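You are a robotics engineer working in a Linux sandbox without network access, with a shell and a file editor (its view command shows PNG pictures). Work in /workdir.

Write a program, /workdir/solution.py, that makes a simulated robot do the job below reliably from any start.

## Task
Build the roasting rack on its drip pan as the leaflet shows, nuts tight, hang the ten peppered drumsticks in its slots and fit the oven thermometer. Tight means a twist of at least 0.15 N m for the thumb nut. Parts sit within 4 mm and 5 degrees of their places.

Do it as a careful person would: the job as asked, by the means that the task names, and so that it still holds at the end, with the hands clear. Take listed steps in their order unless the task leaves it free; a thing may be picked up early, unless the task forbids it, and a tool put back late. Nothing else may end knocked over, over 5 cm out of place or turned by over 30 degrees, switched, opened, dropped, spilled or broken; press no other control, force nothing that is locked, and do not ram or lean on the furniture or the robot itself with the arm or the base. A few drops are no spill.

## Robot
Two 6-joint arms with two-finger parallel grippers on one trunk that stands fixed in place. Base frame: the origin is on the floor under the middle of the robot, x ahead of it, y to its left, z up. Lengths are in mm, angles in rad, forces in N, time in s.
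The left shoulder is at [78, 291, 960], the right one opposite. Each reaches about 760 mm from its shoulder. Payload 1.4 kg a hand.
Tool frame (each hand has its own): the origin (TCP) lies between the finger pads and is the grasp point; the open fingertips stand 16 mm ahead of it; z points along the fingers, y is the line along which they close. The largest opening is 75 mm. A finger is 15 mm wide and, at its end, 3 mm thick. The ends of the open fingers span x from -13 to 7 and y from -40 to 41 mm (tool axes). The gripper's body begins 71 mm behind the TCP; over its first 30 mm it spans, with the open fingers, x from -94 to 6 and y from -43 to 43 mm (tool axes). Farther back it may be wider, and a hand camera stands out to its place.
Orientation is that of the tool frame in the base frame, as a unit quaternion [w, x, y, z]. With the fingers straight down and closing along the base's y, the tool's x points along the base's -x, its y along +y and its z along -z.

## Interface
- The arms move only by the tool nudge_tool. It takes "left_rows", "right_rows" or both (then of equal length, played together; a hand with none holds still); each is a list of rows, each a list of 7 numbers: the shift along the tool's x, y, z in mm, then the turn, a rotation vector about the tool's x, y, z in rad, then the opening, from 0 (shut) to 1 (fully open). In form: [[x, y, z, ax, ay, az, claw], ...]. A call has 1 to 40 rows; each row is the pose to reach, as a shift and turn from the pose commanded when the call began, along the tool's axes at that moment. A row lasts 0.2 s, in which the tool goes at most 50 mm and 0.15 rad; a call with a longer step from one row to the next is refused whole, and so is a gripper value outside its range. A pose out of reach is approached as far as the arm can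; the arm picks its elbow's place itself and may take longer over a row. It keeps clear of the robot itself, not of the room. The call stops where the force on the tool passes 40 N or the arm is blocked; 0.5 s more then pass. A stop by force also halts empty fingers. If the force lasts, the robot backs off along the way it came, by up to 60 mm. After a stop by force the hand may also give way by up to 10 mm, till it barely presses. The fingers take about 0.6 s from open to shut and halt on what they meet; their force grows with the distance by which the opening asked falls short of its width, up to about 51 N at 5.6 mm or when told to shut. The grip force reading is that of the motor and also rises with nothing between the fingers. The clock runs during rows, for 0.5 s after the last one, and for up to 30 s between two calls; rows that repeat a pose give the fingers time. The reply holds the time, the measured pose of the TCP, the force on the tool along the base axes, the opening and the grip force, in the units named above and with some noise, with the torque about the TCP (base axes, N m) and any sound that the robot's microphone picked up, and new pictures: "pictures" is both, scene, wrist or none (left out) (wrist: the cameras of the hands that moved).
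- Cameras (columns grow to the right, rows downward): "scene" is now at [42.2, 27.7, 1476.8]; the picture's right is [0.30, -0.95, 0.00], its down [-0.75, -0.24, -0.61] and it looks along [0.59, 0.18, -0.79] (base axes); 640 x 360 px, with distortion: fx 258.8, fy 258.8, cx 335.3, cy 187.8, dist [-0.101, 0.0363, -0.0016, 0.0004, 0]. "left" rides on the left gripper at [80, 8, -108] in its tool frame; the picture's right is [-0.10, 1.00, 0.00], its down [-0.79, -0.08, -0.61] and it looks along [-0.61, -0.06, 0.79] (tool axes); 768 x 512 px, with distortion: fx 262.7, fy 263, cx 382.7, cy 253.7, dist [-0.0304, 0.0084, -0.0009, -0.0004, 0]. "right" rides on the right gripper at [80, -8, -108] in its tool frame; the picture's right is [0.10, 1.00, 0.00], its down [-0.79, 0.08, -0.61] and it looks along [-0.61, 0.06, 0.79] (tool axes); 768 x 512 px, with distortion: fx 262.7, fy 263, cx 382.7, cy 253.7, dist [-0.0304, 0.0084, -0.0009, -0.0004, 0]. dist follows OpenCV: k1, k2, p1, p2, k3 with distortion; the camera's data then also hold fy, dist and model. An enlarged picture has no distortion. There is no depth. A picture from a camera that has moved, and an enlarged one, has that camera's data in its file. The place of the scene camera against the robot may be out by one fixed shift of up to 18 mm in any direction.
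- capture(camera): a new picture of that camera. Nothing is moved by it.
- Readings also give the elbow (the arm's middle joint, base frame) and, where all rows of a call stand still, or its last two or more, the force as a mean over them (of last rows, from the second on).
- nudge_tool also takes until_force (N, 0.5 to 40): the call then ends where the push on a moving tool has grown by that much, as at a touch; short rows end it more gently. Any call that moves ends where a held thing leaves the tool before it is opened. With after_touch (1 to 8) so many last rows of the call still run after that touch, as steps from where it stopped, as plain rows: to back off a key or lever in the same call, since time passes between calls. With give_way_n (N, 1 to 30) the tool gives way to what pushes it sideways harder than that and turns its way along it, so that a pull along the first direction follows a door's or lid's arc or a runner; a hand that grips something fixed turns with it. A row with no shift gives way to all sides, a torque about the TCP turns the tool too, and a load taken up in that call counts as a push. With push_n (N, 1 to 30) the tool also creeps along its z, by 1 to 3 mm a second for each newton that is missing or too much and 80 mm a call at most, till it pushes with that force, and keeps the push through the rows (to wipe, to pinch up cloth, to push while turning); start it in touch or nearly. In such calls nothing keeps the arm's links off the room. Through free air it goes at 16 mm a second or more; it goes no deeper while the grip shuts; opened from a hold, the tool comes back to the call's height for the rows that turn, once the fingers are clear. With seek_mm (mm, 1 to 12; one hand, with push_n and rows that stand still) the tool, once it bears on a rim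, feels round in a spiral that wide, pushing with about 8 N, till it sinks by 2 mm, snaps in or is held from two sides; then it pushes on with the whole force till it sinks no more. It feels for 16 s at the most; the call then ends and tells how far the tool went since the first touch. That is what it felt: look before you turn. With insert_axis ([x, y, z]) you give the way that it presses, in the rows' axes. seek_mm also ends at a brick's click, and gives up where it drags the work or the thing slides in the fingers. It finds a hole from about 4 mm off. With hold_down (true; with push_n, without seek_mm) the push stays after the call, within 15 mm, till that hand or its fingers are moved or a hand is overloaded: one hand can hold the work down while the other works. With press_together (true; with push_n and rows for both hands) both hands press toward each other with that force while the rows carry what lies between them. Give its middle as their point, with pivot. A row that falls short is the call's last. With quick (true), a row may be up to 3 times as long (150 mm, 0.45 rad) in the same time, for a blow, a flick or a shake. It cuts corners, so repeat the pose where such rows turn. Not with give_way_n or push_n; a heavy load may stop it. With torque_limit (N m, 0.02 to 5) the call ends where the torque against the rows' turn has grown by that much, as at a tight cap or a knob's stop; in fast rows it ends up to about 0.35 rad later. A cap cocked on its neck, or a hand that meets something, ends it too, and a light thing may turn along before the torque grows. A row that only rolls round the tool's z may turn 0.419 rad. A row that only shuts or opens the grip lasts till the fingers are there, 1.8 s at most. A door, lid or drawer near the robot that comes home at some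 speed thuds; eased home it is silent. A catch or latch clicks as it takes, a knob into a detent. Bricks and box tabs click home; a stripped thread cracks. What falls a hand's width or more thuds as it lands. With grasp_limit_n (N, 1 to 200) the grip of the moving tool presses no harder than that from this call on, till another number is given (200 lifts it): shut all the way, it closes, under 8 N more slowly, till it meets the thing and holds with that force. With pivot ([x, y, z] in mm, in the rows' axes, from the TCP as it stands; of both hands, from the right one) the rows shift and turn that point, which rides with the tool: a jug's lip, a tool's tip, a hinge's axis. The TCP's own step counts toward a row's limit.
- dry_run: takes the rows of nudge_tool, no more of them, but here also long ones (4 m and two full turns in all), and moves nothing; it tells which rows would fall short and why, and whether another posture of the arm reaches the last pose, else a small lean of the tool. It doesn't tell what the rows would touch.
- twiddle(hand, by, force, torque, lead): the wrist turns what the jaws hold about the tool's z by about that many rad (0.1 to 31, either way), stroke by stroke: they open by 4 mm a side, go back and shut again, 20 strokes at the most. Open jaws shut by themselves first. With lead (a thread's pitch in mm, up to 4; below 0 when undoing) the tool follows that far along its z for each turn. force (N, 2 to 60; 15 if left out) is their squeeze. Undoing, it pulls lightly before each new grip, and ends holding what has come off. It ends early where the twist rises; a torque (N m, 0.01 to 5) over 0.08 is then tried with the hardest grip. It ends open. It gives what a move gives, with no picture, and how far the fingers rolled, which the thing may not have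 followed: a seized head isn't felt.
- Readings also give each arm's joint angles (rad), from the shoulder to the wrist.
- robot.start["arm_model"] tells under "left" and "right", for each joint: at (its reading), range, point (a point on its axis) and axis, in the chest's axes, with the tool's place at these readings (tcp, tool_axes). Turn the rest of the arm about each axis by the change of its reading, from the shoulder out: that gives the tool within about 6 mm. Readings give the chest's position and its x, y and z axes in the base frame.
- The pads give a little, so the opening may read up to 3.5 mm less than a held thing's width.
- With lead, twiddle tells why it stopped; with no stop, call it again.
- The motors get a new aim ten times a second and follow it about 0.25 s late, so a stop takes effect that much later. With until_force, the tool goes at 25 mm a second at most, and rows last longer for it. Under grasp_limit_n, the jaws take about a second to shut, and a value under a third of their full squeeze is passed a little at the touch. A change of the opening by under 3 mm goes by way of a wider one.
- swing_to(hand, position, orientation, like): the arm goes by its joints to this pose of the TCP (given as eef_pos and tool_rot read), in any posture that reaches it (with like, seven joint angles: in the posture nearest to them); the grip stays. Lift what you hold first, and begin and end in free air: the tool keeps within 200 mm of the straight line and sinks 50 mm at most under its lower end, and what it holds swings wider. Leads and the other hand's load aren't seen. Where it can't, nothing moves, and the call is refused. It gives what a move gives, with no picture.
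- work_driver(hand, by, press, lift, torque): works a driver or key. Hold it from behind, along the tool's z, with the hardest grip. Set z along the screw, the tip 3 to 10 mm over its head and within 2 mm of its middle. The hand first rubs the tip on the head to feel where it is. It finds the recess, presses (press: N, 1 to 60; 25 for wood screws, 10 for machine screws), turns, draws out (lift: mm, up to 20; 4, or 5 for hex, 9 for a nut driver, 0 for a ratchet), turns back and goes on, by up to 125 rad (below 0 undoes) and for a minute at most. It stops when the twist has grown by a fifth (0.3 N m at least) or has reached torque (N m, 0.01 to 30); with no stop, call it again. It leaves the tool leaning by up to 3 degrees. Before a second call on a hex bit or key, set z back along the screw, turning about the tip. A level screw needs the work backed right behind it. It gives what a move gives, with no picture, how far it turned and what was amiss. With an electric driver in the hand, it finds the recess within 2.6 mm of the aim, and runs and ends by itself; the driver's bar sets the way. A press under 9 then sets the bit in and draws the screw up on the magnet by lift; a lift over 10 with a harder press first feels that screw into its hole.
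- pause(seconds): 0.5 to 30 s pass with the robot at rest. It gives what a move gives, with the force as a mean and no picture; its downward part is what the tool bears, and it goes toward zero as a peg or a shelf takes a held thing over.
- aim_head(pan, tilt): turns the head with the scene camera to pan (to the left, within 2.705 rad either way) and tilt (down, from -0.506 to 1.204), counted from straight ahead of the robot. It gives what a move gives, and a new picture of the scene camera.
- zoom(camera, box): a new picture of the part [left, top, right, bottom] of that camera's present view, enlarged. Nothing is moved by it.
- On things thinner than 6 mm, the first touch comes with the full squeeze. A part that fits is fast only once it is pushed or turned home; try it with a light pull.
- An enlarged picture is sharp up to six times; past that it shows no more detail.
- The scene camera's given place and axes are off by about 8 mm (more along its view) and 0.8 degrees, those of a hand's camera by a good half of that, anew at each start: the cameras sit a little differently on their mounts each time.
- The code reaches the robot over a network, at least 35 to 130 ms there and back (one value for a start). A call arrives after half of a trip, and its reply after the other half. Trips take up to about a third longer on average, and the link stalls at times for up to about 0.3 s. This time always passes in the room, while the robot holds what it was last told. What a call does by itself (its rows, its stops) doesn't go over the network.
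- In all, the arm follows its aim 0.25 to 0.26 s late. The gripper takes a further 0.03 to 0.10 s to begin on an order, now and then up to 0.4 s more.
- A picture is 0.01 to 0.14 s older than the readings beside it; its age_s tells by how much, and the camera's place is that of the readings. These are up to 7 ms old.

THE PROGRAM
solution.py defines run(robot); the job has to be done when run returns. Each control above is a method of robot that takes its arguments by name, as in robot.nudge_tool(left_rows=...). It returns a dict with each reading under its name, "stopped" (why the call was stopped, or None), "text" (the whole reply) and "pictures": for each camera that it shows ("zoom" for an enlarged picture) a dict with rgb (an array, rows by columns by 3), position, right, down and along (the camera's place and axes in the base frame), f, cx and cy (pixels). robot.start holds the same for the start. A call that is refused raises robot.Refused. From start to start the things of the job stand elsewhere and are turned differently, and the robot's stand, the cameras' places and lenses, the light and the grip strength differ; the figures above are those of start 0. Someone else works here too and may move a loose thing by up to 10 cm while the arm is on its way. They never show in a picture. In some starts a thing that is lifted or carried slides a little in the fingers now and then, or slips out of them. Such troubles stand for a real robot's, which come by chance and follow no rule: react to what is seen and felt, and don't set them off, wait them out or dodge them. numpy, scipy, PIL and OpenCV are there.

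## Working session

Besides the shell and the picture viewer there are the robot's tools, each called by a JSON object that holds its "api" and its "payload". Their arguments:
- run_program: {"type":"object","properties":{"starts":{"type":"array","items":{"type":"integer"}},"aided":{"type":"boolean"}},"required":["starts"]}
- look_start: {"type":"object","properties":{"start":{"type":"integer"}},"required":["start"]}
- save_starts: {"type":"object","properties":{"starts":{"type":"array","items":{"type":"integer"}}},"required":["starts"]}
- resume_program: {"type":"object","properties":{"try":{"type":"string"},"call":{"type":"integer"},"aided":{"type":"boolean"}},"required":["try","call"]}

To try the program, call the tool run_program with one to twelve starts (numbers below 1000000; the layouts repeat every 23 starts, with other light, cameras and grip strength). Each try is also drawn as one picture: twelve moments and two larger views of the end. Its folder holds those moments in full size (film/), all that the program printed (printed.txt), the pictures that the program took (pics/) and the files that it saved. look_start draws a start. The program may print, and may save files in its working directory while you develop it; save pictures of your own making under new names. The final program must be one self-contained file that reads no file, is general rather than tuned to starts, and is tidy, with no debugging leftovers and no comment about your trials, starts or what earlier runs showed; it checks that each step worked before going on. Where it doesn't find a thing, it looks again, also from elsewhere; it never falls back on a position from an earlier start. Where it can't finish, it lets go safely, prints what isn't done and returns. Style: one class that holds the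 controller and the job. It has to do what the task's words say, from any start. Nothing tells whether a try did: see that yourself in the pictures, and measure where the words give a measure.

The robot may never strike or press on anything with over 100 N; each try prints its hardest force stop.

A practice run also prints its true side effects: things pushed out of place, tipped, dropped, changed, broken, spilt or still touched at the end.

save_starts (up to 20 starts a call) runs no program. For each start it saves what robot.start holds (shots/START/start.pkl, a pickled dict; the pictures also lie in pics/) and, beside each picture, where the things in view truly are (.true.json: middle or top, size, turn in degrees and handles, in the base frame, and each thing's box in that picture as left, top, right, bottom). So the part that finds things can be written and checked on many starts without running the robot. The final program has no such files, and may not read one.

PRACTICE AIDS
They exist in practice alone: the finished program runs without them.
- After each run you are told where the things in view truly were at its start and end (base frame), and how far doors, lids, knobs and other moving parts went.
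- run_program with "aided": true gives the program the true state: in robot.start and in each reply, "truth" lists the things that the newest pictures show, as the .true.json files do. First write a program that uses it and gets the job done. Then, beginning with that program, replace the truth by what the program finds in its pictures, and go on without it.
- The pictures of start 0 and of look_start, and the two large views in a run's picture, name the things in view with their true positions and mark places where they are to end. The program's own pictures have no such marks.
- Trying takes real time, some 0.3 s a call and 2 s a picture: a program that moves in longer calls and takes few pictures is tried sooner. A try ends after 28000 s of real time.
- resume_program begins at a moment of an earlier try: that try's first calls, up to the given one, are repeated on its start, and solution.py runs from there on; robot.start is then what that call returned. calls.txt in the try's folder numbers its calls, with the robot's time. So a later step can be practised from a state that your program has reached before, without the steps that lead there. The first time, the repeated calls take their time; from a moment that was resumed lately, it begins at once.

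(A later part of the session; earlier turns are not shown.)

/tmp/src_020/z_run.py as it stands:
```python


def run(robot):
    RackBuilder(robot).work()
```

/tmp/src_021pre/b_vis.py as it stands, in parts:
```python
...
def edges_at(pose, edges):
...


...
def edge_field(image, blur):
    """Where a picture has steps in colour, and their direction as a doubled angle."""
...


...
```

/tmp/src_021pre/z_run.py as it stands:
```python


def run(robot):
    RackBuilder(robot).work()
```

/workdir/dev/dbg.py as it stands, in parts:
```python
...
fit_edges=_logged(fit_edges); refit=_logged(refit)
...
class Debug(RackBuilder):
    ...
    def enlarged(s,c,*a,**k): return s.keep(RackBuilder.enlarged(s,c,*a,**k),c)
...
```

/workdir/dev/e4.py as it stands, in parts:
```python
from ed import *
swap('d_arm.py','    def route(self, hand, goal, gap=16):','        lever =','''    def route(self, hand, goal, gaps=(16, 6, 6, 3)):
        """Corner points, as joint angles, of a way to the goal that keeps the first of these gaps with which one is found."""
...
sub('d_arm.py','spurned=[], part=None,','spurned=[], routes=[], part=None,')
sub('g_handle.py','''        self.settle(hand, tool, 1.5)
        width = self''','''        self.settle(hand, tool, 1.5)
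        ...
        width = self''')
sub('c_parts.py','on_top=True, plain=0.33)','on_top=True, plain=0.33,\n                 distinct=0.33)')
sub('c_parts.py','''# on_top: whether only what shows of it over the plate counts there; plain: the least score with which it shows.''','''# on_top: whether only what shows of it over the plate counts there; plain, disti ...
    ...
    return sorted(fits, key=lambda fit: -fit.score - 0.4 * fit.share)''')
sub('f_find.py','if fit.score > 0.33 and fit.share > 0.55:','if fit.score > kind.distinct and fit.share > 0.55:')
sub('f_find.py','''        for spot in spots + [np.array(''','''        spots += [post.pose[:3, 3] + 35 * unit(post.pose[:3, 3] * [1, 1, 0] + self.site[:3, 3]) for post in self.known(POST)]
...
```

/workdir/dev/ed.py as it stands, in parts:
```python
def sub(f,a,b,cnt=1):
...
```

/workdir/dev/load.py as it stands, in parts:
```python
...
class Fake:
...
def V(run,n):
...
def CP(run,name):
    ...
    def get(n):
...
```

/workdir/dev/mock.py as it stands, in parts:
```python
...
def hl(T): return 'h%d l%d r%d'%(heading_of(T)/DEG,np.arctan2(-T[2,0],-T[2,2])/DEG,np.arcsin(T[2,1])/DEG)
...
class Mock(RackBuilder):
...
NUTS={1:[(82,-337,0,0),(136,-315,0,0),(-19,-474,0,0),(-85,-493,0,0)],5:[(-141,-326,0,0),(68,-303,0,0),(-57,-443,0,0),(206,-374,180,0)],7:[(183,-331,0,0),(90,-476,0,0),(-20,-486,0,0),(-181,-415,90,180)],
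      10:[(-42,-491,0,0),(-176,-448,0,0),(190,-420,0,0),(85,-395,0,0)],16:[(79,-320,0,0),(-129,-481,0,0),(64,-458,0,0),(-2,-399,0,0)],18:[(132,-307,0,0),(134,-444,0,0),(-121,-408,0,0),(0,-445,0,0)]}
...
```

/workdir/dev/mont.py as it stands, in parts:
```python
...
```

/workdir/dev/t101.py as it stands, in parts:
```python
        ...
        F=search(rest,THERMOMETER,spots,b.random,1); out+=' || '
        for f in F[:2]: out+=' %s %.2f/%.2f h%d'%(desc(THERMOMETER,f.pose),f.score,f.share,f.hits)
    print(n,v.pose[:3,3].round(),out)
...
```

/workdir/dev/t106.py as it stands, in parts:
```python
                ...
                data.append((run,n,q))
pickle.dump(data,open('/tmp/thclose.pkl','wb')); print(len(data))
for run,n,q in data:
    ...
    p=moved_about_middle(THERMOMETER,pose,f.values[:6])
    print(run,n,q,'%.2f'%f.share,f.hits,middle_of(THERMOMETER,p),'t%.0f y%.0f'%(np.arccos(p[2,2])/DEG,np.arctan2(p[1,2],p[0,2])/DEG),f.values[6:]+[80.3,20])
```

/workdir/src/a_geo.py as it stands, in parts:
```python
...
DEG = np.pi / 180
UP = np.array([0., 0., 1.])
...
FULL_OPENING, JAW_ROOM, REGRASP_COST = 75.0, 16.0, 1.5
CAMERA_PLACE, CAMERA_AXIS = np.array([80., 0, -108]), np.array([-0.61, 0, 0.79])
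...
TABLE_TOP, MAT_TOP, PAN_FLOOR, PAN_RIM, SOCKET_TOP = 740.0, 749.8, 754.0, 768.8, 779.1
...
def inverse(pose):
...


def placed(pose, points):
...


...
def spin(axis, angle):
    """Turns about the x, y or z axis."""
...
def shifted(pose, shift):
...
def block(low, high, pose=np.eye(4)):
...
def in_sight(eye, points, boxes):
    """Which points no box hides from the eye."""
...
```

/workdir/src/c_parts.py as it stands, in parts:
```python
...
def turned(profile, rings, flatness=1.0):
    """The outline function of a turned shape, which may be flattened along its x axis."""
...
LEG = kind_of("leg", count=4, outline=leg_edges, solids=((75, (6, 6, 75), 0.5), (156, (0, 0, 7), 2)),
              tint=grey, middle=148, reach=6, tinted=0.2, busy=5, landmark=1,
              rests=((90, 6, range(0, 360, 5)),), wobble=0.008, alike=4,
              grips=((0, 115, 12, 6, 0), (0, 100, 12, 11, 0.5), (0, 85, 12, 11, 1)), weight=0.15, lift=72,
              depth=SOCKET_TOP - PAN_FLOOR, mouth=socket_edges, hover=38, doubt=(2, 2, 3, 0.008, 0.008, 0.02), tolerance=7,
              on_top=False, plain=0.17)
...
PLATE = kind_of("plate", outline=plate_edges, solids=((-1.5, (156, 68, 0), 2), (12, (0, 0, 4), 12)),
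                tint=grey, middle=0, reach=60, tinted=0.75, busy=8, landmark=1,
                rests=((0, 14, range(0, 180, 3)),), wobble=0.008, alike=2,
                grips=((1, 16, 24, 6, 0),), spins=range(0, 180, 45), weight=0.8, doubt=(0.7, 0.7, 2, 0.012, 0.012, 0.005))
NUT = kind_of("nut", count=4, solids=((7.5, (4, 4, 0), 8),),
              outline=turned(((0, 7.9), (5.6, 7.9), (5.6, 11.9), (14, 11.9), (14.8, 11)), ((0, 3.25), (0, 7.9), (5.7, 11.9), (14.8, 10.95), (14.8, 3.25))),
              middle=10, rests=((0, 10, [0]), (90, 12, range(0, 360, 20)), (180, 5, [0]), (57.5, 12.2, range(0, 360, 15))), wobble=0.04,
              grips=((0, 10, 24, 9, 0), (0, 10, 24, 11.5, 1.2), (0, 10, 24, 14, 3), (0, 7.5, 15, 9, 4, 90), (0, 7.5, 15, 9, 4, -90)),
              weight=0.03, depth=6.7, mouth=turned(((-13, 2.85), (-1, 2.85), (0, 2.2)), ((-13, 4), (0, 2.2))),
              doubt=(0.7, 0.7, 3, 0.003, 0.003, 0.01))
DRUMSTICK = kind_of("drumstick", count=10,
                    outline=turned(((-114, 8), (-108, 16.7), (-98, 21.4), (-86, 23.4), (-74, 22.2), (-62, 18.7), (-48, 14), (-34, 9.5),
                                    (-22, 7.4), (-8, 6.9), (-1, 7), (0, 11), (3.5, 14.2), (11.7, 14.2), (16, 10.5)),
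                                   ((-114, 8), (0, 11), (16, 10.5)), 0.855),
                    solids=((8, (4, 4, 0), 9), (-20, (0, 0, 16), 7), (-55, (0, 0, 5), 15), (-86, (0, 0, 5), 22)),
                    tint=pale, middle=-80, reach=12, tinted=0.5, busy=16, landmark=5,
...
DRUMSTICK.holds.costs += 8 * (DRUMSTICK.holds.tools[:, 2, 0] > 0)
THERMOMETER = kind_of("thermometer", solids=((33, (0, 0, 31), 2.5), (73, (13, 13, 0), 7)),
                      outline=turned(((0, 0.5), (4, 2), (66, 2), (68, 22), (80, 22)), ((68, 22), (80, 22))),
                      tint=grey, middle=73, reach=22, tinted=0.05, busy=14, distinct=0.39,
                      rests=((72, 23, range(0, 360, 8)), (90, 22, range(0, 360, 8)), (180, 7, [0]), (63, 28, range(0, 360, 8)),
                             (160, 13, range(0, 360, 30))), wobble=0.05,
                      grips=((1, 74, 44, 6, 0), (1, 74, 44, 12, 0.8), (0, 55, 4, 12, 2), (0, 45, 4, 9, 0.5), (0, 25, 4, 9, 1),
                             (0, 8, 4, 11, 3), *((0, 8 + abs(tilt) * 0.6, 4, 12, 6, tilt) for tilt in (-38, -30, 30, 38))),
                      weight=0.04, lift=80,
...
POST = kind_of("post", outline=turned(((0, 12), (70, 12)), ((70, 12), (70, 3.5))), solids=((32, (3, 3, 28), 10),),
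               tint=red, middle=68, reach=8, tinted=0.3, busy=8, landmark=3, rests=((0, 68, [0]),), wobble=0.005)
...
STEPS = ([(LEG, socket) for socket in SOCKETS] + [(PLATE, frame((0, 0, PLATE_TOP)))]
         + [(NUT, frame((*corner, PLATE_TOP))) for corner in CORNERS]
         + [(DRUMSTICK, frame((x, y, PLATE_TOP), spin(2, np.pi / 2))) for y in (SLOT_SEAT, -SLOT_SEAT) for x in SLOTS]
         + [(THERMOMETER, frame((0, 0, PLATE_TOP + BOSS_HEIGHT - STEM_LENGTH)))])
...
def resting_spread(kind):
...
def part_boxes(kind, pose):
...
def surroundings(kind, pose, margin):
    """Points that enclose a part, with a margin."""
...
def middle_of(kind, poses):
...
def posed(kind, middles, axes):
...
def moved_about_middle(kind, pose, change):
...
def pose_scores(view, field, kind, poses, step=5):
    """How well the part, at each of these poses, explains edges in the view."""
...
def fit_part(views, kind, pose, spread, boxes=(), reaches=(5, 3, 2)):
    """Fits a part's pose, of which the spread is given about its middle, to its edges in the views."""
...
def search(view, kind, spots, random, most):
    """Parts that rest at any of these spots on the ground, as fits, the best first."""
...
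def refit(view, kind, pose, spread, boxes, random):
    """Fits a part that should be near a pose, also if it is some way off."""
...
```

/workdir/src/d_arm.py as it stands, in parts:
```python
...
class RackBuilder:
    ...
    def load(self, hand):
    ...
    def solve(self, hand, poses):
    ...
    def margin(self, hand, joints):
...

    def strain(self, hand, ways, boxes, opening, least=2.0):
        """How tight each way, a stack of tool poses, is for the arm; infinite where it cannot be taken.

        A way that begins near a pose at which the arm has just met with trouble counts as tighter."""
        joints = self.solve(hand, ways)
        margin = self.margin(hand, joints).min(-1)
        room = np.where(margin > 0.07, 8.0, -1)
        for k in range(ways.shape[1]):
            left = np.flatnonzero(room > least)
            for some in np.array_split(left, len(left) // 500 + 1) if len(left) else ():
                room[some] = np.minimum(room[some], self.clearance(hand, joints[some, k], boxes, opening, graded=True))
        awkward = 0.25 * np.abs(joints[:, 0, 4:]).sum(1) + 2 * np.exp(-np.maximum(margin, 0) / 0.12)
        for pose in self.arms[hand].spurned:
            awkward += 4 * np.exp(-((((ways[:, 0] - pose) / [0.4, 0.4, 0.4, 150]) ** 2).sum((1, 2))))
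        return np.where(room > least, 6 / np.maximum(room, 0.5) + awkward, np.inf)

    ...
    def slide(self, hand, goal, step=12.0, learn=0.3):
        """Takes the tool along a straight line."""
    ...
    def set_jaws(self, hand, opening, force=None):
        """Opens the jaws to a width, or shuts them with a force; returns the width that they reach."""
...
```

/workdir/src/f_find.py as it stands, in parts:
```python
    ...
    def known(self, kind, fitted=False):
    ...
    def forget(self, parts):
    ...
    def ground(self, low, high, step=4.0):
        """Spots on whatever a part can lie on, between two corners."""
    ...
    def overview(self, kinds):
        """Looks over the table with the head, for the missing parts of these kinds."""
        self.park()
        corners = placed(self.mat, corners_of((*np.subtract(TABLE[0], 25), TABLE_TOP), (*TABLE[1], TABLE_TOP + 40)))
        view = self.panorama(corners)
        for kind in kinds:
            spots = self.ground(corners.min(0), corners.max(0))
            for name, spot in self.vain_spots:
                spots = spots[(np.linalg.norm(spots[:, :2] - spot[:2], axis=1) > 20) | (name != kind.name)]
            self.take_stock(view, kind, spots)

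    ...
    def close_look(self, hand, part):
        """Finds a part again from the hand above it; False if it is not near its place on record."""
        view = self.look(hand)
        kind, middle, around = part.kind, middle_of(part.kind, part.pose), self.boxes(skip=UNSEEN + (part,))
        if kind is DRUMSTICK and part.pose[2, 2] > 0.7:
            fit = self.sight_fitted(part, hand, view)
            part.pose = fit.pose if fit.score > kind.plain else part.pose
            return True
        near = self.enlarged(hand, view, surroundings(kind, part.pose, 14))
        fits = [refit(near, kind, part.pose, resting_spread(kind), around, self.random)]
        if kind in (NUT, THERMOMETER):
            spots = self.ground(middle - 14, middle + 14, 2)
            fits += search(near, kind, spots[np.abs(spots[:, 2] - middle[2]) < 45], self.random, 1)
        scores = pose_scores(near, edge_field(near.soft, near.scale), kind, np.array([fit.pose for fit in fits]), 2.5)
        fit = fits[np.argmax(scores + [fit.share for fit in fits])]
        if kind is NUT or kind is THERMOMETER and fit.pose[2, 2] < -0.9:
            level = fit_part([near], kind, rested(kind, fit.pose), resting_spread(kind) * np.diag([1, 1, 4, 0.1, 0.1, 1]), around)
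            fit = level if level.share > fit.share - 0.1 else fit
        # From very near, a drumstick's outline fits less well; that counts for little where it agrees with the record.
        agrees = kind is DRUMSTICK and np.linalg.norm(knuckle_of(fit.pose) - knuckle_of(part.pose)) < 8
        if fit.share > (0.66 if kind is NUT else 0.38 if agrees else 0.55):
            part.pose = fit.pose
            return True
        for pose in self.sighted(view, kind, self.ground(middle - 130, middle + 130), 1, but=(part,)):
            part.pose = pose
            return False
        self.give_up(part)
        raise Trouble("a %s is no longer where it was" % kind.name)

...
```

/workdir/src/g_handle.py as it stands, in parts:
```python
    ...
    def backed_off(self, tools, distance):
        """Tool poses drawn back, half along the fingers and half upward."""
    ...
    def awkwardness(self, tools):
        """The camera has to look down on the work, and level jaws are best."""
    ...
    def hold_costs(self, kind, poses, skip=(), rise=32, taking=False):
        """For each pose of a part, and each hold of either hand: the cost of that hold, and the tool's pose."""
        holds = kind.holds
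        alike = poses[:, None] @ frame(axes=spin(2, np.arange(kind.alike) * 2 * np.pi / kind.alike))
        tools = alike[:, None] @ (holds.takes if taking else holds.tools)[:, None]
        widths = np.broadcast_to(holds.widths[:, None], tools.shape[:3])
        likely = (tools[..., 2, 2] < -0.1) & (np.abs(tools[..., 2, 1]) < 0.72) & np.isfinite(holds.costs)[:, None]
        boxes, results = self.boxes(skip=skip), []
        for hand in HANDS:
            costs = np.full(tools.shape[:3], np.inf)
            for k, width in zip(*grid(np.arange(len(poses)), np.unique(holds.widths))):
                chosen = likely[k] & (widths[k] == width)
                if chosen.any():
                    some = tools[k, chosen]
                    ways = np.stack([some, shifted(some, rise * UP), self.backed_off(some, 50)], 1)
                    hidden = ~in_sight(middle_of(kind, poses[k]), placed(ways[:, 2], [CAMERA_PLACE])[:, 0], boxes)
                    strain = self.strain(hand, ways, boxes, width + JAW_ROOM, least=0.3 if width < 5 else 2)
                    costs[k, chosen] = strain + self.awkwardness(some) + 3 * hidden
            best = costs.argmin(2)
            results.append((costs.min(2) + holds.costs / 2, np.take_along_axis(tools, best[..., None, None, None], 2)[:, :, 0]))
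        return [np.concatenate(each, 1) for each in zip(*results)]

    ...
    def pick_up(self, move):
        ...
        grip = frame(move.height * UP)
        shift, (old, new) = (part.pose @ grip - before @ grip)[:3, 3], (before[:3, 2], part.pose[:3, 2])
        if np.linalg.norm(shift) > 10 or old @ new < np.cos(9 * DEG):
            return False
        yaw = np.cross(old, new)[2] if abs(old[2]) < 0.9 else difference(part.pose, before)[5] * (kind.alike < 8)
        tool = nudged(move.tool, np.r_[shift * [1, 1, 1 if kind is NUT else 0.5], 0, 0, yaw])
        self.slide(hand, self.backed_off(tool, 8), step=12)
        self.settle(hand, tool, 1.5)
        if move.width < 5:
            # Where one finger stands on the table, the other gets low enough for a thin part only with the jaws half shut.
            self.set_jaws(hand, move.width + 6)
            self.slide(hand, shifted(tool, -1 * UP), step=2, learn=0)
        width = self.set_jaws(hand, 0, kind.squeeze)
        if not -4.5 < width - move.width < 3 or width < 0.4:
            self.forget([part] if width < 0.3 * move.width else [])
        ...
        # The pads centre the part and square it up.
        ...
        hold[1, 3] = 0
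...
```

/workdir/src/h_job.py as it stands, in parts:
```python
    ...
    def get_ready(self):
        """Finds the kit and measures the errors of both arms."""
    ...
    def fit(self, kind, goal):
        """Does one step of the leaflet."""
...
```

```bash
cd /workdir/dev; export OMP_NUM_THREADS=1; cat > t107.py <<'E'
from load import *
data=pickle.load(open('/tmp/thclose.pkl','rb'))
for run,n,q in data:
    v=V(run,n); pose=posed(THERMOMETER,np.array(q[:3]),spin(2,q[4]*DEG)@spin(1,q[3]*DEG))
    eye=placed(inverse(pose),[v.pose[:3,3]])[0]
    out=turned(((0, 0.5), (4, 2), (66, 2), (68, 22), (80, 22)), ((68, 22), (80, 22),(81.2,19.7)))(eye,2.5)
    out=out[in_sight(v.pose[:3,3],placed(pose,out[:,:3]),[b for k,p in v.parts if k=='post' for b in part_boxes(POST,p)])]
    r=np.hypot(out[:,0],out[:,1]); head=r>21; 
    if len(out)<60: continue
    def shape(c,view):
        e=out.copy(); e[head,:2]*=1+c[6]/22; e[head,2]+=c[7]*(e[head,2]-80)/-12; e[(r<10)&(e[:,2]<5),2]+=0
        return edges_at(moved_about_middle(THERMOMETER,pose,c[:6]),e)
    f=fit_edges([v],shape,[6,6,6,.1,.1,.1,1,1],(12,8,5,3,2))
    p=moved_about_middle(THERMOMETER,pose,f.values[:6])
    if f.share>0.7: print(run,n,q,'%.2f'%f.share,f.hits,middle_of(THERMOMETER,p).round(1),'t%.0f y%.0f'%(np.arccos(p[2,2])/DEG,np.arctan2(p[1,2],p[0,2])/DEG),f.values[6:]+[22,68],np.sqrt(np.diag(f.covariance))[6:])
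E
python t107.py
```

```text
021_start101 66 [141.6, -374.5, 767.1, 60.0, 133.0] 0.83 88 [ 143.4 -376.1  762.5] t65 y133 [22.16 68.74] [0.13 0.15]
021_start108 104 [297.8, -425.2, 762.3, 74.0, -12.0] 0.86 117 [ 302.  -422.   756.6] t75 y-12 [22.17 68.68] [0.25 0.2 ]
021_start108 109 [303.7, -422.6, 760.1, 73.0, -13.0] 0.82 103 [ 303.4 -422.4  759.8] t73 y-13 [21.98 68.77] [0.27 0.28]
021_start131 46 [308.3, -421.9, 759.7, 75.0, -12.0] 0.85 113 [ 310.8 -419.7  755.8] t75 y-11 [22.53 68.47] [0.23 0.18]
021_start131 67 [306.9, -422.8, 760.2, 73.0, -13.0] 0.95 122 [ 306.  -422.6  759.9] t73 y-13 [21.79 68.98] [0.24 0.2 ]
021_start131 93 [302.2, -422.8, 760.9, 84.0, -7.0] 0.85 100 [ 309.4 -420.8  756.9] t75 y-12 [22.35 68.61] [0.27 0.2 ]
021_start131 98 [309.1, -421.9, 758.8, 74.0, -12.0] 0.84 114 [ 307.8 -421.9  758.8] t73 y-13 [22.01 68.7 ] [0.23 0.26]
021_start131 124 [310.2, -420.2, 755.2, 75.0, -11.0] 0.84 106 [ 310.5 -419.6  754.2] t75 y-12 [22.54 68.44] [0.24 0.19]
021_start131 141 [304.4, -420.4, 761.4, 81.0, -10.0] 0.89 119 [ 310.1 -420.2  756.8] t75 y-12 [22.39 68.55] [0.21 0.18]
021_start131 147 [309.2, -422.4, 757.1, 75.0, -13.0] 0.86 113 [ 314.3 -425.8  755.3] t73 y-14 [22.92 68.28] [0.32 0.32]
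021_start131 168 [309.1, -422.5, 758.9, 73.0, -12.0] 0.85 113 [ 309.7 -422.2  758.5] t73 y-12 [22.16 68.54] [0.25 0.27]
021_start154 47 [307.0, -422.9, 759.9, 73.0, -13.0] 0.91 113 [ 307.4 -422.7  759.4] t73 y-13 [22.05 68.68] [0.28 0.31]
021_start78 68 [138.4, -377.2, 769.8, 61.0, 136.0] 0.72 56 [ 137.7 -378.   772.6] t63 y133 [19.4  66.11] [0.16 0.29]
021_start85 62 [301.9, -422.4, 759.4, 84.0, -7.0] 0.81 96 [ 309.  -420.6  755.6] t75 y-12 [22.49 68.56] [0.26 0.19]
021_start85 135 [304.0, -424.0, 759.8, 72.0, -13.0] 0.92 120 [ 305.6 -423.5  758.3] t73 y-13 [21.95 68.88] [0.23 0.23]
021_start85 159 [306.1, -423.1, 756.3, 74.0, -12.0] 0.81 104 [ 310.4 -425.9  754.6] t73 y-14 [22.66 68.4 ] [0.32 0.32]
021_start85 187 [303.7, -423.5, 761.6, 72.0, -13.0] 0.92 121 [ 305.2 -422.4  759.8] t74 y-12 [21.76 68.92] [0.21 0.19]
022_start105 40 [1.5, -537.9, 745.6, 179.0, -106.0] 0.74 92 [   1.  -537.6  746.8] t179 y-125 [22.08 68.86] [0.24 0.16]
022_start124 68 [143.6, -372.5, 769.9, 60.0, 134.0] 0.73 76 [ 142.8 -373.3  774.7] t64 y133 [18.64 66.03] [0.16 0.19]
022_start124 92 [140.9, -375.6, 768.6, 62.0, 136.0] 0.80 52 [ 138.1 -375.8  773.3] t64 y133 [19.09 65.31] [0.14 0.32]
022_start66 49 [127.8, -535.3, 744.4, 180.0, -81.0] 0.84 112 [ 127.3 -535.   745.8] t180 y-145 [22.1  68.96] [0.27 0.21]
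022_start68 52 [137.8, -423.1, 770.2, 68.0, 172.0] 0.80 118 [ 138.7 -423.5  767.8] t65 y172 [22.18 68.82] [0.1  0.21]
022_start70 44 [200.5, -373.9, 760.0, 90.0, 4.0] 0.89 78 [ 200.9 -374.   758.8] t91 y3 [22.1 68.8] [0.47 0.32]
022_start75 52 [167.8, -347.9, 771.1, 90.0, 60.0] 0.78 90 [ 168.3 -345.9  767.1] t90 y60 [22.52 68.7 ] [0.3  0.32]
022_start82 44 [6.4, -532.2, 746.3, 179.0, -98.0] 0.86 108 [   5.9 -532.   747.5] t179 y-101 [21.98 68.88] [0.25 0.17]
022_start98 57 [168.2, -346.4, 771.1, 90.0, 59.0] 0.73 91 [ 170.3 -342.1  765.2] t90 y59 [23.26 68.21] [0.23 0.22]
020_start46 1107 [210.2, -418.2, 749.9, 162.0, -176.0] 0.82 102 [ 210.6 -418.1  750.1] t165 y-176 [21.94 68.88] [0.21 0.15]
020_start46 1134 [222.4, -422.1, 745.8, 180.0, -116.0] 0.90 110 [ 221.9 -422.4  746.4] t178 y-145 [21.73 67.43] [0.23 0.19]
020_start46 1170 [-120.1, -328.8, 771.8, 90.0, 90.0] 0.74 111 [-120.2 -328.1  771.1] t91 y90 [20.09 64.72] [0.16 0.27]
020_start46 1189 [-118.9, -345.5, 770.8, 72.0, 91.0] 0.78 126 [-118.8 -345.2  767.4] t72 y90 [22.66 68.57] [0.25 0.17]
020_start62 1199 [306.3, -425.2, 760.9, 73.0, -13.0] 0.85 114 [ 305.7 -425.   760.6] t73 y-13 [21.93 68.77] [0.21 0.25]
020_start63 1145 [-91.4, -178.6, 768.3, 72.0, -59.0] 0.71 114 [ -91.6 -178.6  765.8] t71 y-59 [21.74 68.25] [0.31 0.23]
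020_start64 1033 [194.1, -191.1, 757.4, 90.0, 135.0] 0.92 141 [ 193.5 -191.1  757.9] t90 y135 [22.18 68.7 ] [0.13 0.16]
020_start64 1053 [-37.6, -179.8, 772.2, 72.0, -148.0] 0.76 118 [ -37.6 -179.7  771.3] t72 y-148 [22.28 68.68] [0.19 0.16]
020_start88 1489 [168.5, -302.3, 770.4, 64.0, 131.0] 0.89 143 [ 169.1 -301.7  767.9] t64 y131 [22.36 68.7 ] [0.18 0.18]
```

```bash
cd /workdir/dev; export OMP_NUM_THREADS=1; cat > e5.py <<'E'
from ed import *
sub('c_parts.py','outline=turned(((0, 0.5), (4, 2), (66, 2), (68, 22), (80, 22)), ((68, 22), (80, 22))),','outline=turned(((0, 0.5), (4, 2), (66, 2), (68, 22), (79.2, 22)), ((68, 22), (79.2, 22), (80.3, 19.7))),')
E
python e5.py; cat > t108.py <<'E'
from load import *
data=pickle.load(open('/tmp/thclose.pkl','rb'))
def d(p): return '(%.0f,%.0f,%.0f t%.0f y%.0f)'%(*middle_of(THERMOMETER,p),np.arccos(p[2,2])/DEG,np.arctan2(p[1,2],p[0,2])/DEG)
b=CP('020_start63','plate'); b.mat=np.eye(4); b.parts=[]; b.obstacles['leaflet']=[block((0,0,0),(1,1,1))]
kind=THERMOMETER; rs=np.random.default_rng(0)
for run,n,q in data[int(sys.argv[1])::2]:
    near=V(run,n); 
    try: prior=[p for k,p in V(run,n-1).parts if k=='thermometer'][0]
    except Exception: continue
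    around=[x for k,p in near.parts if k!='thermometer' for x in part_boxes(globals()[k.upper()],p)]
    middle=middle_of(kind,prior); t=time.time()
    fits=[refit(near,kind,prior,resting_spread(kind),around,rs)]
    spots=b.ground(middle-26,middle+26,3.7)
    fits+=search(near,kind,spots[np.abs(spots[:,2]-middle[2])<45],rs,1)
    def best(fits):
        scores=pose_scores(near,edge_field(near.soft,near.scale),kind,np.array([fit.pose for fit in fits]),2.5)
        k=np.argmax(scores+[fit.share for fit in fits]); return fits[k],scores[k]
    f,s=best(fits)
    g=fit_part([near],kind,f.pose,np.diag([4,4,3,.08,.08,.08])**2,around,(12,8,5,3,2))
    h,s2=best([f,g])
    print(run[2:],n,'prior',d(prior),'old',q,'| new',d(f.pose),'%.2f/%.2f'%(s,f.share),f.hits,*(('wide',d(h.pose),'%.2f/%.2f'%(s2,h.share)) if h is g else ()),'%.1fs'%(time.time()-t),flush=True)
E
(python t108.py 0 > /tmp/o1.txt &); python t108.py 1 > /tmp/o2.txt; sleep 3; cat /tmp/o1.txt /tmp/o2.txt | sort | sed 's/_start//; s/\.0//g' | cut -c1-200
```

```text
046 1107 prior (208,-414,753 t162 y-179) old [210.2, -418.2, 749.9, 162, -176] | new (209,-418,751 t164 y-176) 0.62/0.85 105 1.8s
046 1134 prior (222,-424,747 t179 y148) old [222.4, -422.1, 745.8, 180, -116] | new (222,-422,746 t180 y-152) 0.65/0.94 119 0.9s
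046 1151 prior (-120,-330,772 t90 y90) old [-122.7, -324.8, 772, 90, 90] | new (-123,-322,773 t91 y90) 0.40/0.92 141 2s
046 1170 prior (-123,-325,772 t90 y90) old [-120.1, -328.8, 771.8, 90, 90] | new (-120,-326,773 t91 y90) 0.39/0.87 131 wide (-120,-326,773 t91 y90) 0.38/0.89 1.6s
046 1186 prior (-120,-329,772 t90 y90) old [-118.7, -347, 771.6, 73, 90] | new (-119,-346,771 t73 y90) 0.47/0.84 136 2.2s
046 1189 prior (-119,-347,772 t73 y90) old [-118.9, -345.5, 770.8, 72, 91] | new (-119,-345,772 t72 y90) 0.47/0.76 120 1.9s
055 1382 prior (288,-219,753 t154 y-161) old [275.8, -232, 756.5, 146, -168] | new (278,-231,755 t147 y-168) 0.38/0.61 94 2.5s
055 1532 prior (-191,-4,768 t68 y-179) old [-186.7, 5.5, 771, 62, -180] | new (-189,18,769 t62 y-180) 0.18/0.46 48 wide (-189,19,768 t62 y-180) 0.26/0.47 1.5s
062 1199 prior (306,-424,763 t71 y-13) old [306.3, -425.2, 760.9, 73, -13] | new (306,-425,761 t73 y-13) 0.48/0.85 115 2.9s
063 1130 prior (-120,-360,772 t90 y90) old [-117.9, -356.7, 771.5, 93, 89] | new (-118,-356,773 t90 y89) 0.44/0.74 99 1.3s
063 1145 prior (-90,-180,773 t72 y-60) old [-91.4, -178.6, 768.3, 72, -59] | new (-91,-179,770 t72 y-60) 0.39/0.79 127 2.1s
064 1033 prior (192,-187,762 t92 y137) old [194.1, -191.1, 757.4, 90, 135] | new (192,-191,759 t90 y135) 0.43/0.95 142 1.3s
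064 1053 prior (-30,-180,773 t72 y-150) old [-37.6, -179.8, 772.2, 72, -148] | new (-38,-180,773 t72 y-148) 0.31/0.74 125 wide (-38,-180,773 t72 y-148) 0.32/0.75 1.3s
088 1489 prior (167,-300,778 t65 y131) old [168.5, -302.3, 770.4, 64, 131] | new (168,-301,769 t64 y131) 0.47/0.88 140 wide (168,-302,771 t64 y131) 0.47/0.90 1.3s
1101 66 prior (141,-388,773 t70 y122) old [141.6, -374.5, 767.1, 60, 133] | new (142,-375,766 t65 y133) 0.41/0.79 93 wide (143,-375,765 t65 y133) 0.42/0.87 1.6s
1101 71 prior (142,-374,767 t60 y133) old [140.7, -380.2, 765.2, 63, 122] | new (143,-379,764 t63 y135) 0.20/0.96 27 1.2s
1101 76 prior (141,-380,765 t63 y122) old [137.5, -376.8, 772.5, 70, 133] | new (142,-378,765 t65 y133) 0.28/0.96 43 1.6s
1101 81 prior (138,-377,773 t70 y133) old [135.8, -378.8, 772, 68, 136] | new (136,-377,772 t69 y131) 0.16/0.92 22 1.2s
1108 104 prior (289,-419,762 t92 y-19) old [297.8, -425.2, 762.3, 74, -12] | new (299,-424,761 t74 y-12) 0.49/0.80 102 wide (302,-423,758 t75 y-12) 0.53/0.88 2s
1108 109 prior (298,-425,762 t74 y-12) old [303.7, -422.6, 760.1, 73, -13] | new (303,-423,760 t73 y-13) 0.45/0.83 105 2.3s
1131 124 prior (287,-417,762 t92 y-19) old [310.2, -420.2, 755.2, 75, -11] | new (306,-423,760 t75 y-12) 0.52/0.81 95 wide (308,-422,758 t75 y-12) 0.53/0.85 2.2s
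1131 141 prior (287,-418,762 t92 y-19) old [304.4, -420.4, 761.4, 81, -10] | new (308,-421,760 t75 y-12) 0.53/0.88 114 wide (308,-421,760 t75 y-12) 0.54/0.89 1.5s
1131 147 prior (304,-420,761 t81 y-10) old [309.2, -422.4, 757.1, 75, -13] | new (307,-421,758 t73 y-13) 0.50/0.89 119 wide (308,-421,758 t73 y-14) 0.50/0.90 1.7s
1131 163 prior (288,-418,762 t92 y-19) old [301.7, -420.6, 762.3, 86, -10] | new (308,-421,760 t75 y-12) 0.52/0.88 122 wide (308,-421,760 t75 y-12) 0.52/0.89 1.5s
1131 168 prior (302,-421,762 t86 y-10) old [309.1, -422.5, 758.9, 73, -12] | new (308,-423,759 t73 y-13) 0.48/0.83 105 wide (309,-423,759 t73 y-13) 0.47/0.86 2s
1131 46 prior (303,-422,762 t88 y-17) old [308.3, -421.9, 759.7, 75, -12] | new (308,-422,760 t75 y-12) 0.56/0.86 117 1.5s
1131 62 prior (288,-418,762 t92 y-19) old [299.6, -424.1, 764.1, 85, -6] | new (308,-422,760 t75 y-12) 0.54/0.85 104 2.1s
1131 67 prior (300,-424,764 t85 y-6) old [306.9, -422.8, 760.2, 73, -13] | new (308,-422,759 t73 y-13) 0.52/0.95 123 1.6s
1131 93 prior (288,-418,762 t92 y-20) old [302.2, -422.8, 760.9, 84, -7] | new (308,-422,760 t75 y-12) 0.53/0.85 108 wide (308,-422,759 t75 y-12) 0.53/0.87 1.6s
1131 98 prior (302,-423,761 t84 y-7) old [309.1, -421.9, 758.8, 74, -12] | new (306,-423,760 t73 y-13) 0.47/0.88 119 wide (308,-422,759 t73 y-13) 0.47/0.95 2.2s
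1154 47 prior (305,-422,763 t71 y-13) old [307, -422.9, 759.9, 73, -13] | new (307,-423,760 t73 y-13) 0.43/0.84 103 wide (307,-423,760 t73 y-13) 0.41/0.91 1.7s
178 68 prior (143,-387,773 t70 y122) old [138.4, -377.2, 769.8, 61, 136] | new (138,-378,771 t64 y133) 0.25/0.83 67 wide (141,-378,767 t64 y133) 0.29/0.81 1.6s
178 73 prior (138,-377,770 t61 y136) old [140.5, -378.7, 769.8, 64, 137] | new (140,-378,770 t64 y136) 0.14/0.96 23 1.2s
185 135 prior (285,-416,762 t91 y-18) old [304, -424, 759.8, 72, -13] | new (304,-424,760 t72 y-13) 0.45/0.94 118 wide (307,-424,758 t73 y-13) 0.47/0.95 2.2s
185 159 prior (304,-423,762 t74 y-14) old [306.1, -423.1, 756.3, 74, -12] | new (306,-423,757 t73 y-14) 0.47/0.89 116 1.2s
185 187 prior (287,-418,762 t91 y-19) old [303.7, -423.5, 761.6, 72, -13] | new (305,-423,761 t74 y-12) 0.50/0.80 93 wide (307,-422,759 t74 y-12) 0.53/0.86 1.7s
185 62 prior (287,-417,762 t92 y-19) old [301.9, -422.4, 759.4, 84, -7] | new (304,-424,762 t74 y-12) 0.49/0.81 103 wide (307,-423,759 t75 y-12) 0.51/0.82 1.6s
185 94 prior (287,-417,762 t91 y-18) old [286.4, -416.4, 762, 91, -18] | new (287,-416,762 t91 y-18) 06/10 4 1.2s
2105 40 prior (6,-534,747 t180 y90) old [1.5, -537.9, 745.6, 179, -106] | new (1,-537,746 t179 y-126) 0.62/0.75 92 wide (1,-537,746 t179 y-122) 0.63/0.75 1.5s
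2124 68 prior (128,-382,772 t72 y121) old [143.6, -372.5, 769.9, 60, 134] | new (143,-372,773 t62 y134) 0.26/0.77 82 wide (145,-373,767 t65 y133) 0.38/0.94 1.5s
2124 92 prior (142,-389,773 t71 y120) old [140.9, -375.6, 768.6, 62, 136] | new (142,-376,768 t65 y133) 0.29/0.83 59 wide (143,-376,767 t65 y133) 0.31/0.91 1.6s
2124 97 prior (141,-376,769 t62 y136) old [142.3, -377.8, 768.4, 65, 131] | new (142,-378,768 t65 y133) 0.17/0.92 36 1.1s
266 49 prior (129,-532,747 t179 y108) old [127.8, -535.3, 744.4, 180, -81] | new (126,-535,746 t179 y-159) 0.59/0.85 112 wide (127,-535,745 t180 y-121) 0.59/0.85 1.5s
268 52 prior (136,-421,778 t60 y139) old [137.8, -423.1, 770.2, 68, 172] | new (138,-423,769 t65 y172) 0.41/0.81 121 wide (138,-423,769 t65 y172) 0.41/0.84 2s
268 57 prior (138,-423,770 t68 y172) old [136.3, -422.6, 770.2, 70, 171] | new (136,-422,769 t65 y171) 0.42/0.83 125 wide (136,-422,769 t65 y171) 0.42/0.86 1.6s
270 44 prior (203,-374,762 t89 y4) old [200.5, -373.9, 760, 90, 4] | new (200,-374,760 t90 y4) 0.32/0.94 84 1.2s
275 52 prior (175,-352,762 t90 y59) old [167.8, -347.9, 771.1, 90, 60] | new (168,-348,771 t90 y60) 0.52/0.85 99 wide (168,-347,770 t90 y60) 0.52/0.91 1.5s
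275 55 prior (168,-348,771 t90 y60) old [168.3, -346.5, 770.7, 90, 60] | new (168,-347,771 t90 y60) 0.57/0.86 107 0.9s
282 44 prior (7,-535,747 t180 y99) old [6.4, -532.2, 746.3, 179, -98] | new (6,-532,747 t179 y-102) 0.60/0.79 101 wide (6,-532,746 t179 y-99) 0.61/0.79 1.8s
298 54 prior (176,-352,762 t90 y60) old [170.1, -340.7, 764, 92, 59] | new (168,-344,770 t91 y59) 0.46/0.76 84 wide (168,-345,771 t90 y59) 0.46/0.77 1.4s
298 57 prior (170,-341,764 t92 y59) old [168.2, -346.4, 771.1, 90, 59] | new (168,-347,772 t90 y59) 0.57/0.86 108 1.5s
```

```bash
cd /workdir/dev; export OMP_NUM_THREADS=1; cat > e6.py <<'E'
from ed import *
sub('c_parts.py','''(0, 8, 4, 11, 3), *((0, 8 + abs(tilt) * 0.6, 4, 12, 6, tilt) for tilt in (-38, -30, 30, 38))),''','''(0, 8, 4, 11, 3), *((0, abs(tilt) - 3, 4, 13, abs(tilt) / 3, tilt) for tilt in (-28, -21, 21, 28))),''')
sub('f_find.py','''        near = self.enlarged(hand, view, surroundings(kind, part.pose, 14))
''','''        reach = 26 if kind is THERMOMETER else 14
        near = self.enlarged(hand, view, surroundings(kind, part.pose, reach))
''')
sub('f_find.py','self.ground(middle - 14, middle + 14, 2)','self.ground(middle - reach, middle + reach, reach / 7)')
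sub('f_find.py','''        if fit.share > (0.66 if kind is NUT else 0.38 if agrees else 0.55):
            part.pose = fit.pose
''','''        if fit.hits > 15 and fit.share > (0.66 if kind is NUT else 0.38 if agrees else 0.55):
            part.pose = shifted(fit.pose, max(0, TABLE_TOP + 1 - fit.pose[2, 3]) * (kind is THERMOMETER) * UP)
''')
sub('f_find.py','''spots = spots[(np.linalg.norm(spots[:, :2] - spot[:2], axis=1) > 20) | (name != kind.name)]''','''spots = spots[(np.linalg.norm(spots[:, :2] - spot[:2], axis=1) > (60 if kind is THERMOMETER else 20)) | (name != kind.name)]''')
sub('d_arm.py','def strain(self, hand, ways, boxes, opening, least=2.0):','def strain(self, hand, ways, boxes, opening, least=2.0, spare=0.07):')
sub('d_arm.py','room = np.where(margin > 0.07, 8.0, -1)','room = np.where(margin > spare, 8.0, -1)')
sub('d_arm.py','+ 2 * np.exp(-np.maximum(margin, 0) / 0.12)','+ 2 * np.exp(-np.maximum(margin, 0) / 0.12) + 25 * (margin < 0.07)')
sub('g_handle.py','''                    ways = np.stack([some, shifted(some, rise * UP), self.backed_off(some, 50)], 1)
                    hidden = ~in_sight(middle_of(kind, poses[k]), placed(ways[:, 2], [CAMERA_PLACE])[:, 0], boxes)
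                    strain = self.strain(hand, ways, boxes, width + JAW_ROOM, least=0.3 if width < 5 else 2)
                    costs[k, chosen] = strain + self.awkwardness(some) + 3 * hidden
''','''                    ways = np.stack([shifted(some, 2 * (width < 5) * UP), shifted(some, rise * UP), self.backed_off(some, 50)], 1)
                    hidden = sum(~in_sight(middle_of(kind, poses[k]), placed(self.backed_off(some, back), [CAMERA_PLACE])[:, 0], boxes)
                                 for back in (50, 80))
                    strain = self.strain(hand, ways, boxes, width + JAW_ROOM, spare=0.03 if taking else 0.07)
                    costs[k, chosen] = strain + self.awkwardness(some) + (3 if taking else 1.5) * hidden
''')
sub('g_handle.py','''        if move.width < 5:
            # Where one finger stands on the table, the other gets low enough for a thin part only with the jaws half shut.
            self.set_jaws(hand, move.width + 6)
            self.slide(hand, shifted(tool, -1 * UP), step=2, learn=0)
''','''        if move.width < 5 and (part.pose @ grip)[2, 3] < MAT_TOP + 10:
            # For a thin part that lies this low, the fingers go right down to the ground, half shut.
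            self.set_jaws(hand, move.width + 7)
            self.slide(hand, shifted(tool, -4 * UP), step=2, learn=0)
''')
E
python e6.py; cat > t109.py <<'E'
from mock import *
import mock
b=Mock(16,NUTS.get(16,())); b.quiet=True; b.get_ready()
b.forget(b.known(LEG)+b.known(DRUMSTICK)+b.known(PLATE)+b.known(NUT))
for k,pl in STEPS[:-1]: b.parts.append(Record(kind=k,pose=pl,fitted=True,tight=True,allowance=0))
th=b.known(THERMOMETER)[0]
for q in ((303,-423,760,73,-13),(306,-425,761,73,-13),(308,-422,760,75,-12),(309,-423,759,73,-13),(311,-423,759,73,-13),(314,-423,759,73,-13),(306,-421,768,65,-10),(303,-422,762,88,-17),(287,-417,762,92,-19),(324,-389,747,180,0),(279,-373,763,73,83)):
    p=posed(THERMOMETER,np.array(q[:3]),spin(2,q[4]*DEG)@spin(1,q[3]*DEG)); th.pose=shifted(p,max(0,741-p[2,3])*UP)
    (c,),(T,)=b.hold_costs(THERMOMETER,th.pose[None],(th,),taking=True); H=THERMOMETER.holds; N=len(H.costs)
    print(q,' | '.join('%.1f at %d %s m%.2f'%(c[k],H.heights[k%N],hl(T[k]),b.margin('right',b.solve('right',T[k]))) for k in np.argsort(c)[:3] if c[k]<99))
E
python t109.py
```

```text
(303, -423, 760, 73, -13) 13.5 at 25 h11 l48 r-20 m0.08
(306, -425, 761, 73, -13) 38.8 at 25 h11 l48 r-20 m0.05
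(308, -422, 760, 75, -12) 
(309, -423, 759, 73, -13) 
(311, -423, 759, 73, -13) 
(314, -423, 759, 73, -13) 
(306, -421, 768, 65, -10) 12.9 at 18 h3 l49 r-21 m0.10
(303, -422, 762, 88, -17) 10.4 at 25 h-52 l36 r39 m0.18 | 11.7 at 25 h13 l46 r-27 m0.13 | 12.2 at 25 h18 l46 r-39 m0.30
(287, -417, 762, 92, -19) 9.0 at 18 h-43 l36 r27 m0.10 | 9.3 at 25 h-57 l32 r37 m0.23 | 10.1 at 18 h1 l48 r0 m0.12
(324, -389, 747, 180, 0) 
(279, -373, 763, 73, 83) 14.4 at 25 h26 l53 r-36 m0.22 | 37.2 at 25 h26 l43 r-36 m0.05
```

```bash
cd /workdir; wc -l src/*.py; cat dev/x11.py; cat dev/mk.py; ls runs | tail -30
```

```text
   285 src/a_geo.py
   196 src/b_vis.py
   451 src/c_parts.py
   292 src/d_arm.py
   246 src/e_look.py
   241 src/f_find.py
   446 src/g_handle.py
   157 src/h_job.py
     4 src/z_run.py
  2318 total
def experiment(s):
    s.say('layout',s.layout()); s.cap=3700
    fit=s.fit; made=set()
    def fit_with_checkpoints(kind,goal):
        name={'nut':'plate','drumstick':'nuts','thermometer':'hung'}.get(kind.name)
        if name and name not in made: made.add(name); s.__dict__.pop('fit'); s.checkpoint(name); s.fit=fit_with_checkpoints
        fit(kind,goal)
    s.fit=fit_with_checkpoints
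    try: s.work()
    finally:
        s.cap=1e9; s.face(RACK); s.say('FINAL',s.true('drum'),s.true('therm'),s.true('nut'),s.true('leg'),s.true('plate')); print([k.name for k,g in STEPS if not s.done(k,g)])
import sys,glob
src=''.join(open(f).read() for f in sorted(glob.glob('/workdir/src/[a-y]_*.py')))
if len(sys.argv)==1: out=src+open('/workdir/src/z_run.py').read()
else:
    st=[open(f).read() for p in sys.argv[2:] for f in glob.glob('/workdir/runs/'+p)]
    out=src+'RESUME=%r\n'%st+open('/workdir/dev/dbg.py').read()+open('/workdir/dev/'+sys.argv[1]).read()
compile(out,'solution.py','exec'); open('/workdir/solution.py','w').write(out)
import time; print(time.strftime('%H:%M'),len(out.split('\n')),'lines')
018_start60
018_start61
018_start65
019_start16
020_start46
020_start50
020_start51
020_start53
020_start55
020_start56
020_start58
020_start62
020_start63
020_start64
020_start77
020_start88
021_start101
021_start108
021_start131
021_start154
021_start78
021_start85
022_start105
022_start124
022_start66
022_start68
022_start70
022_start75
022_start82
022_start98
```

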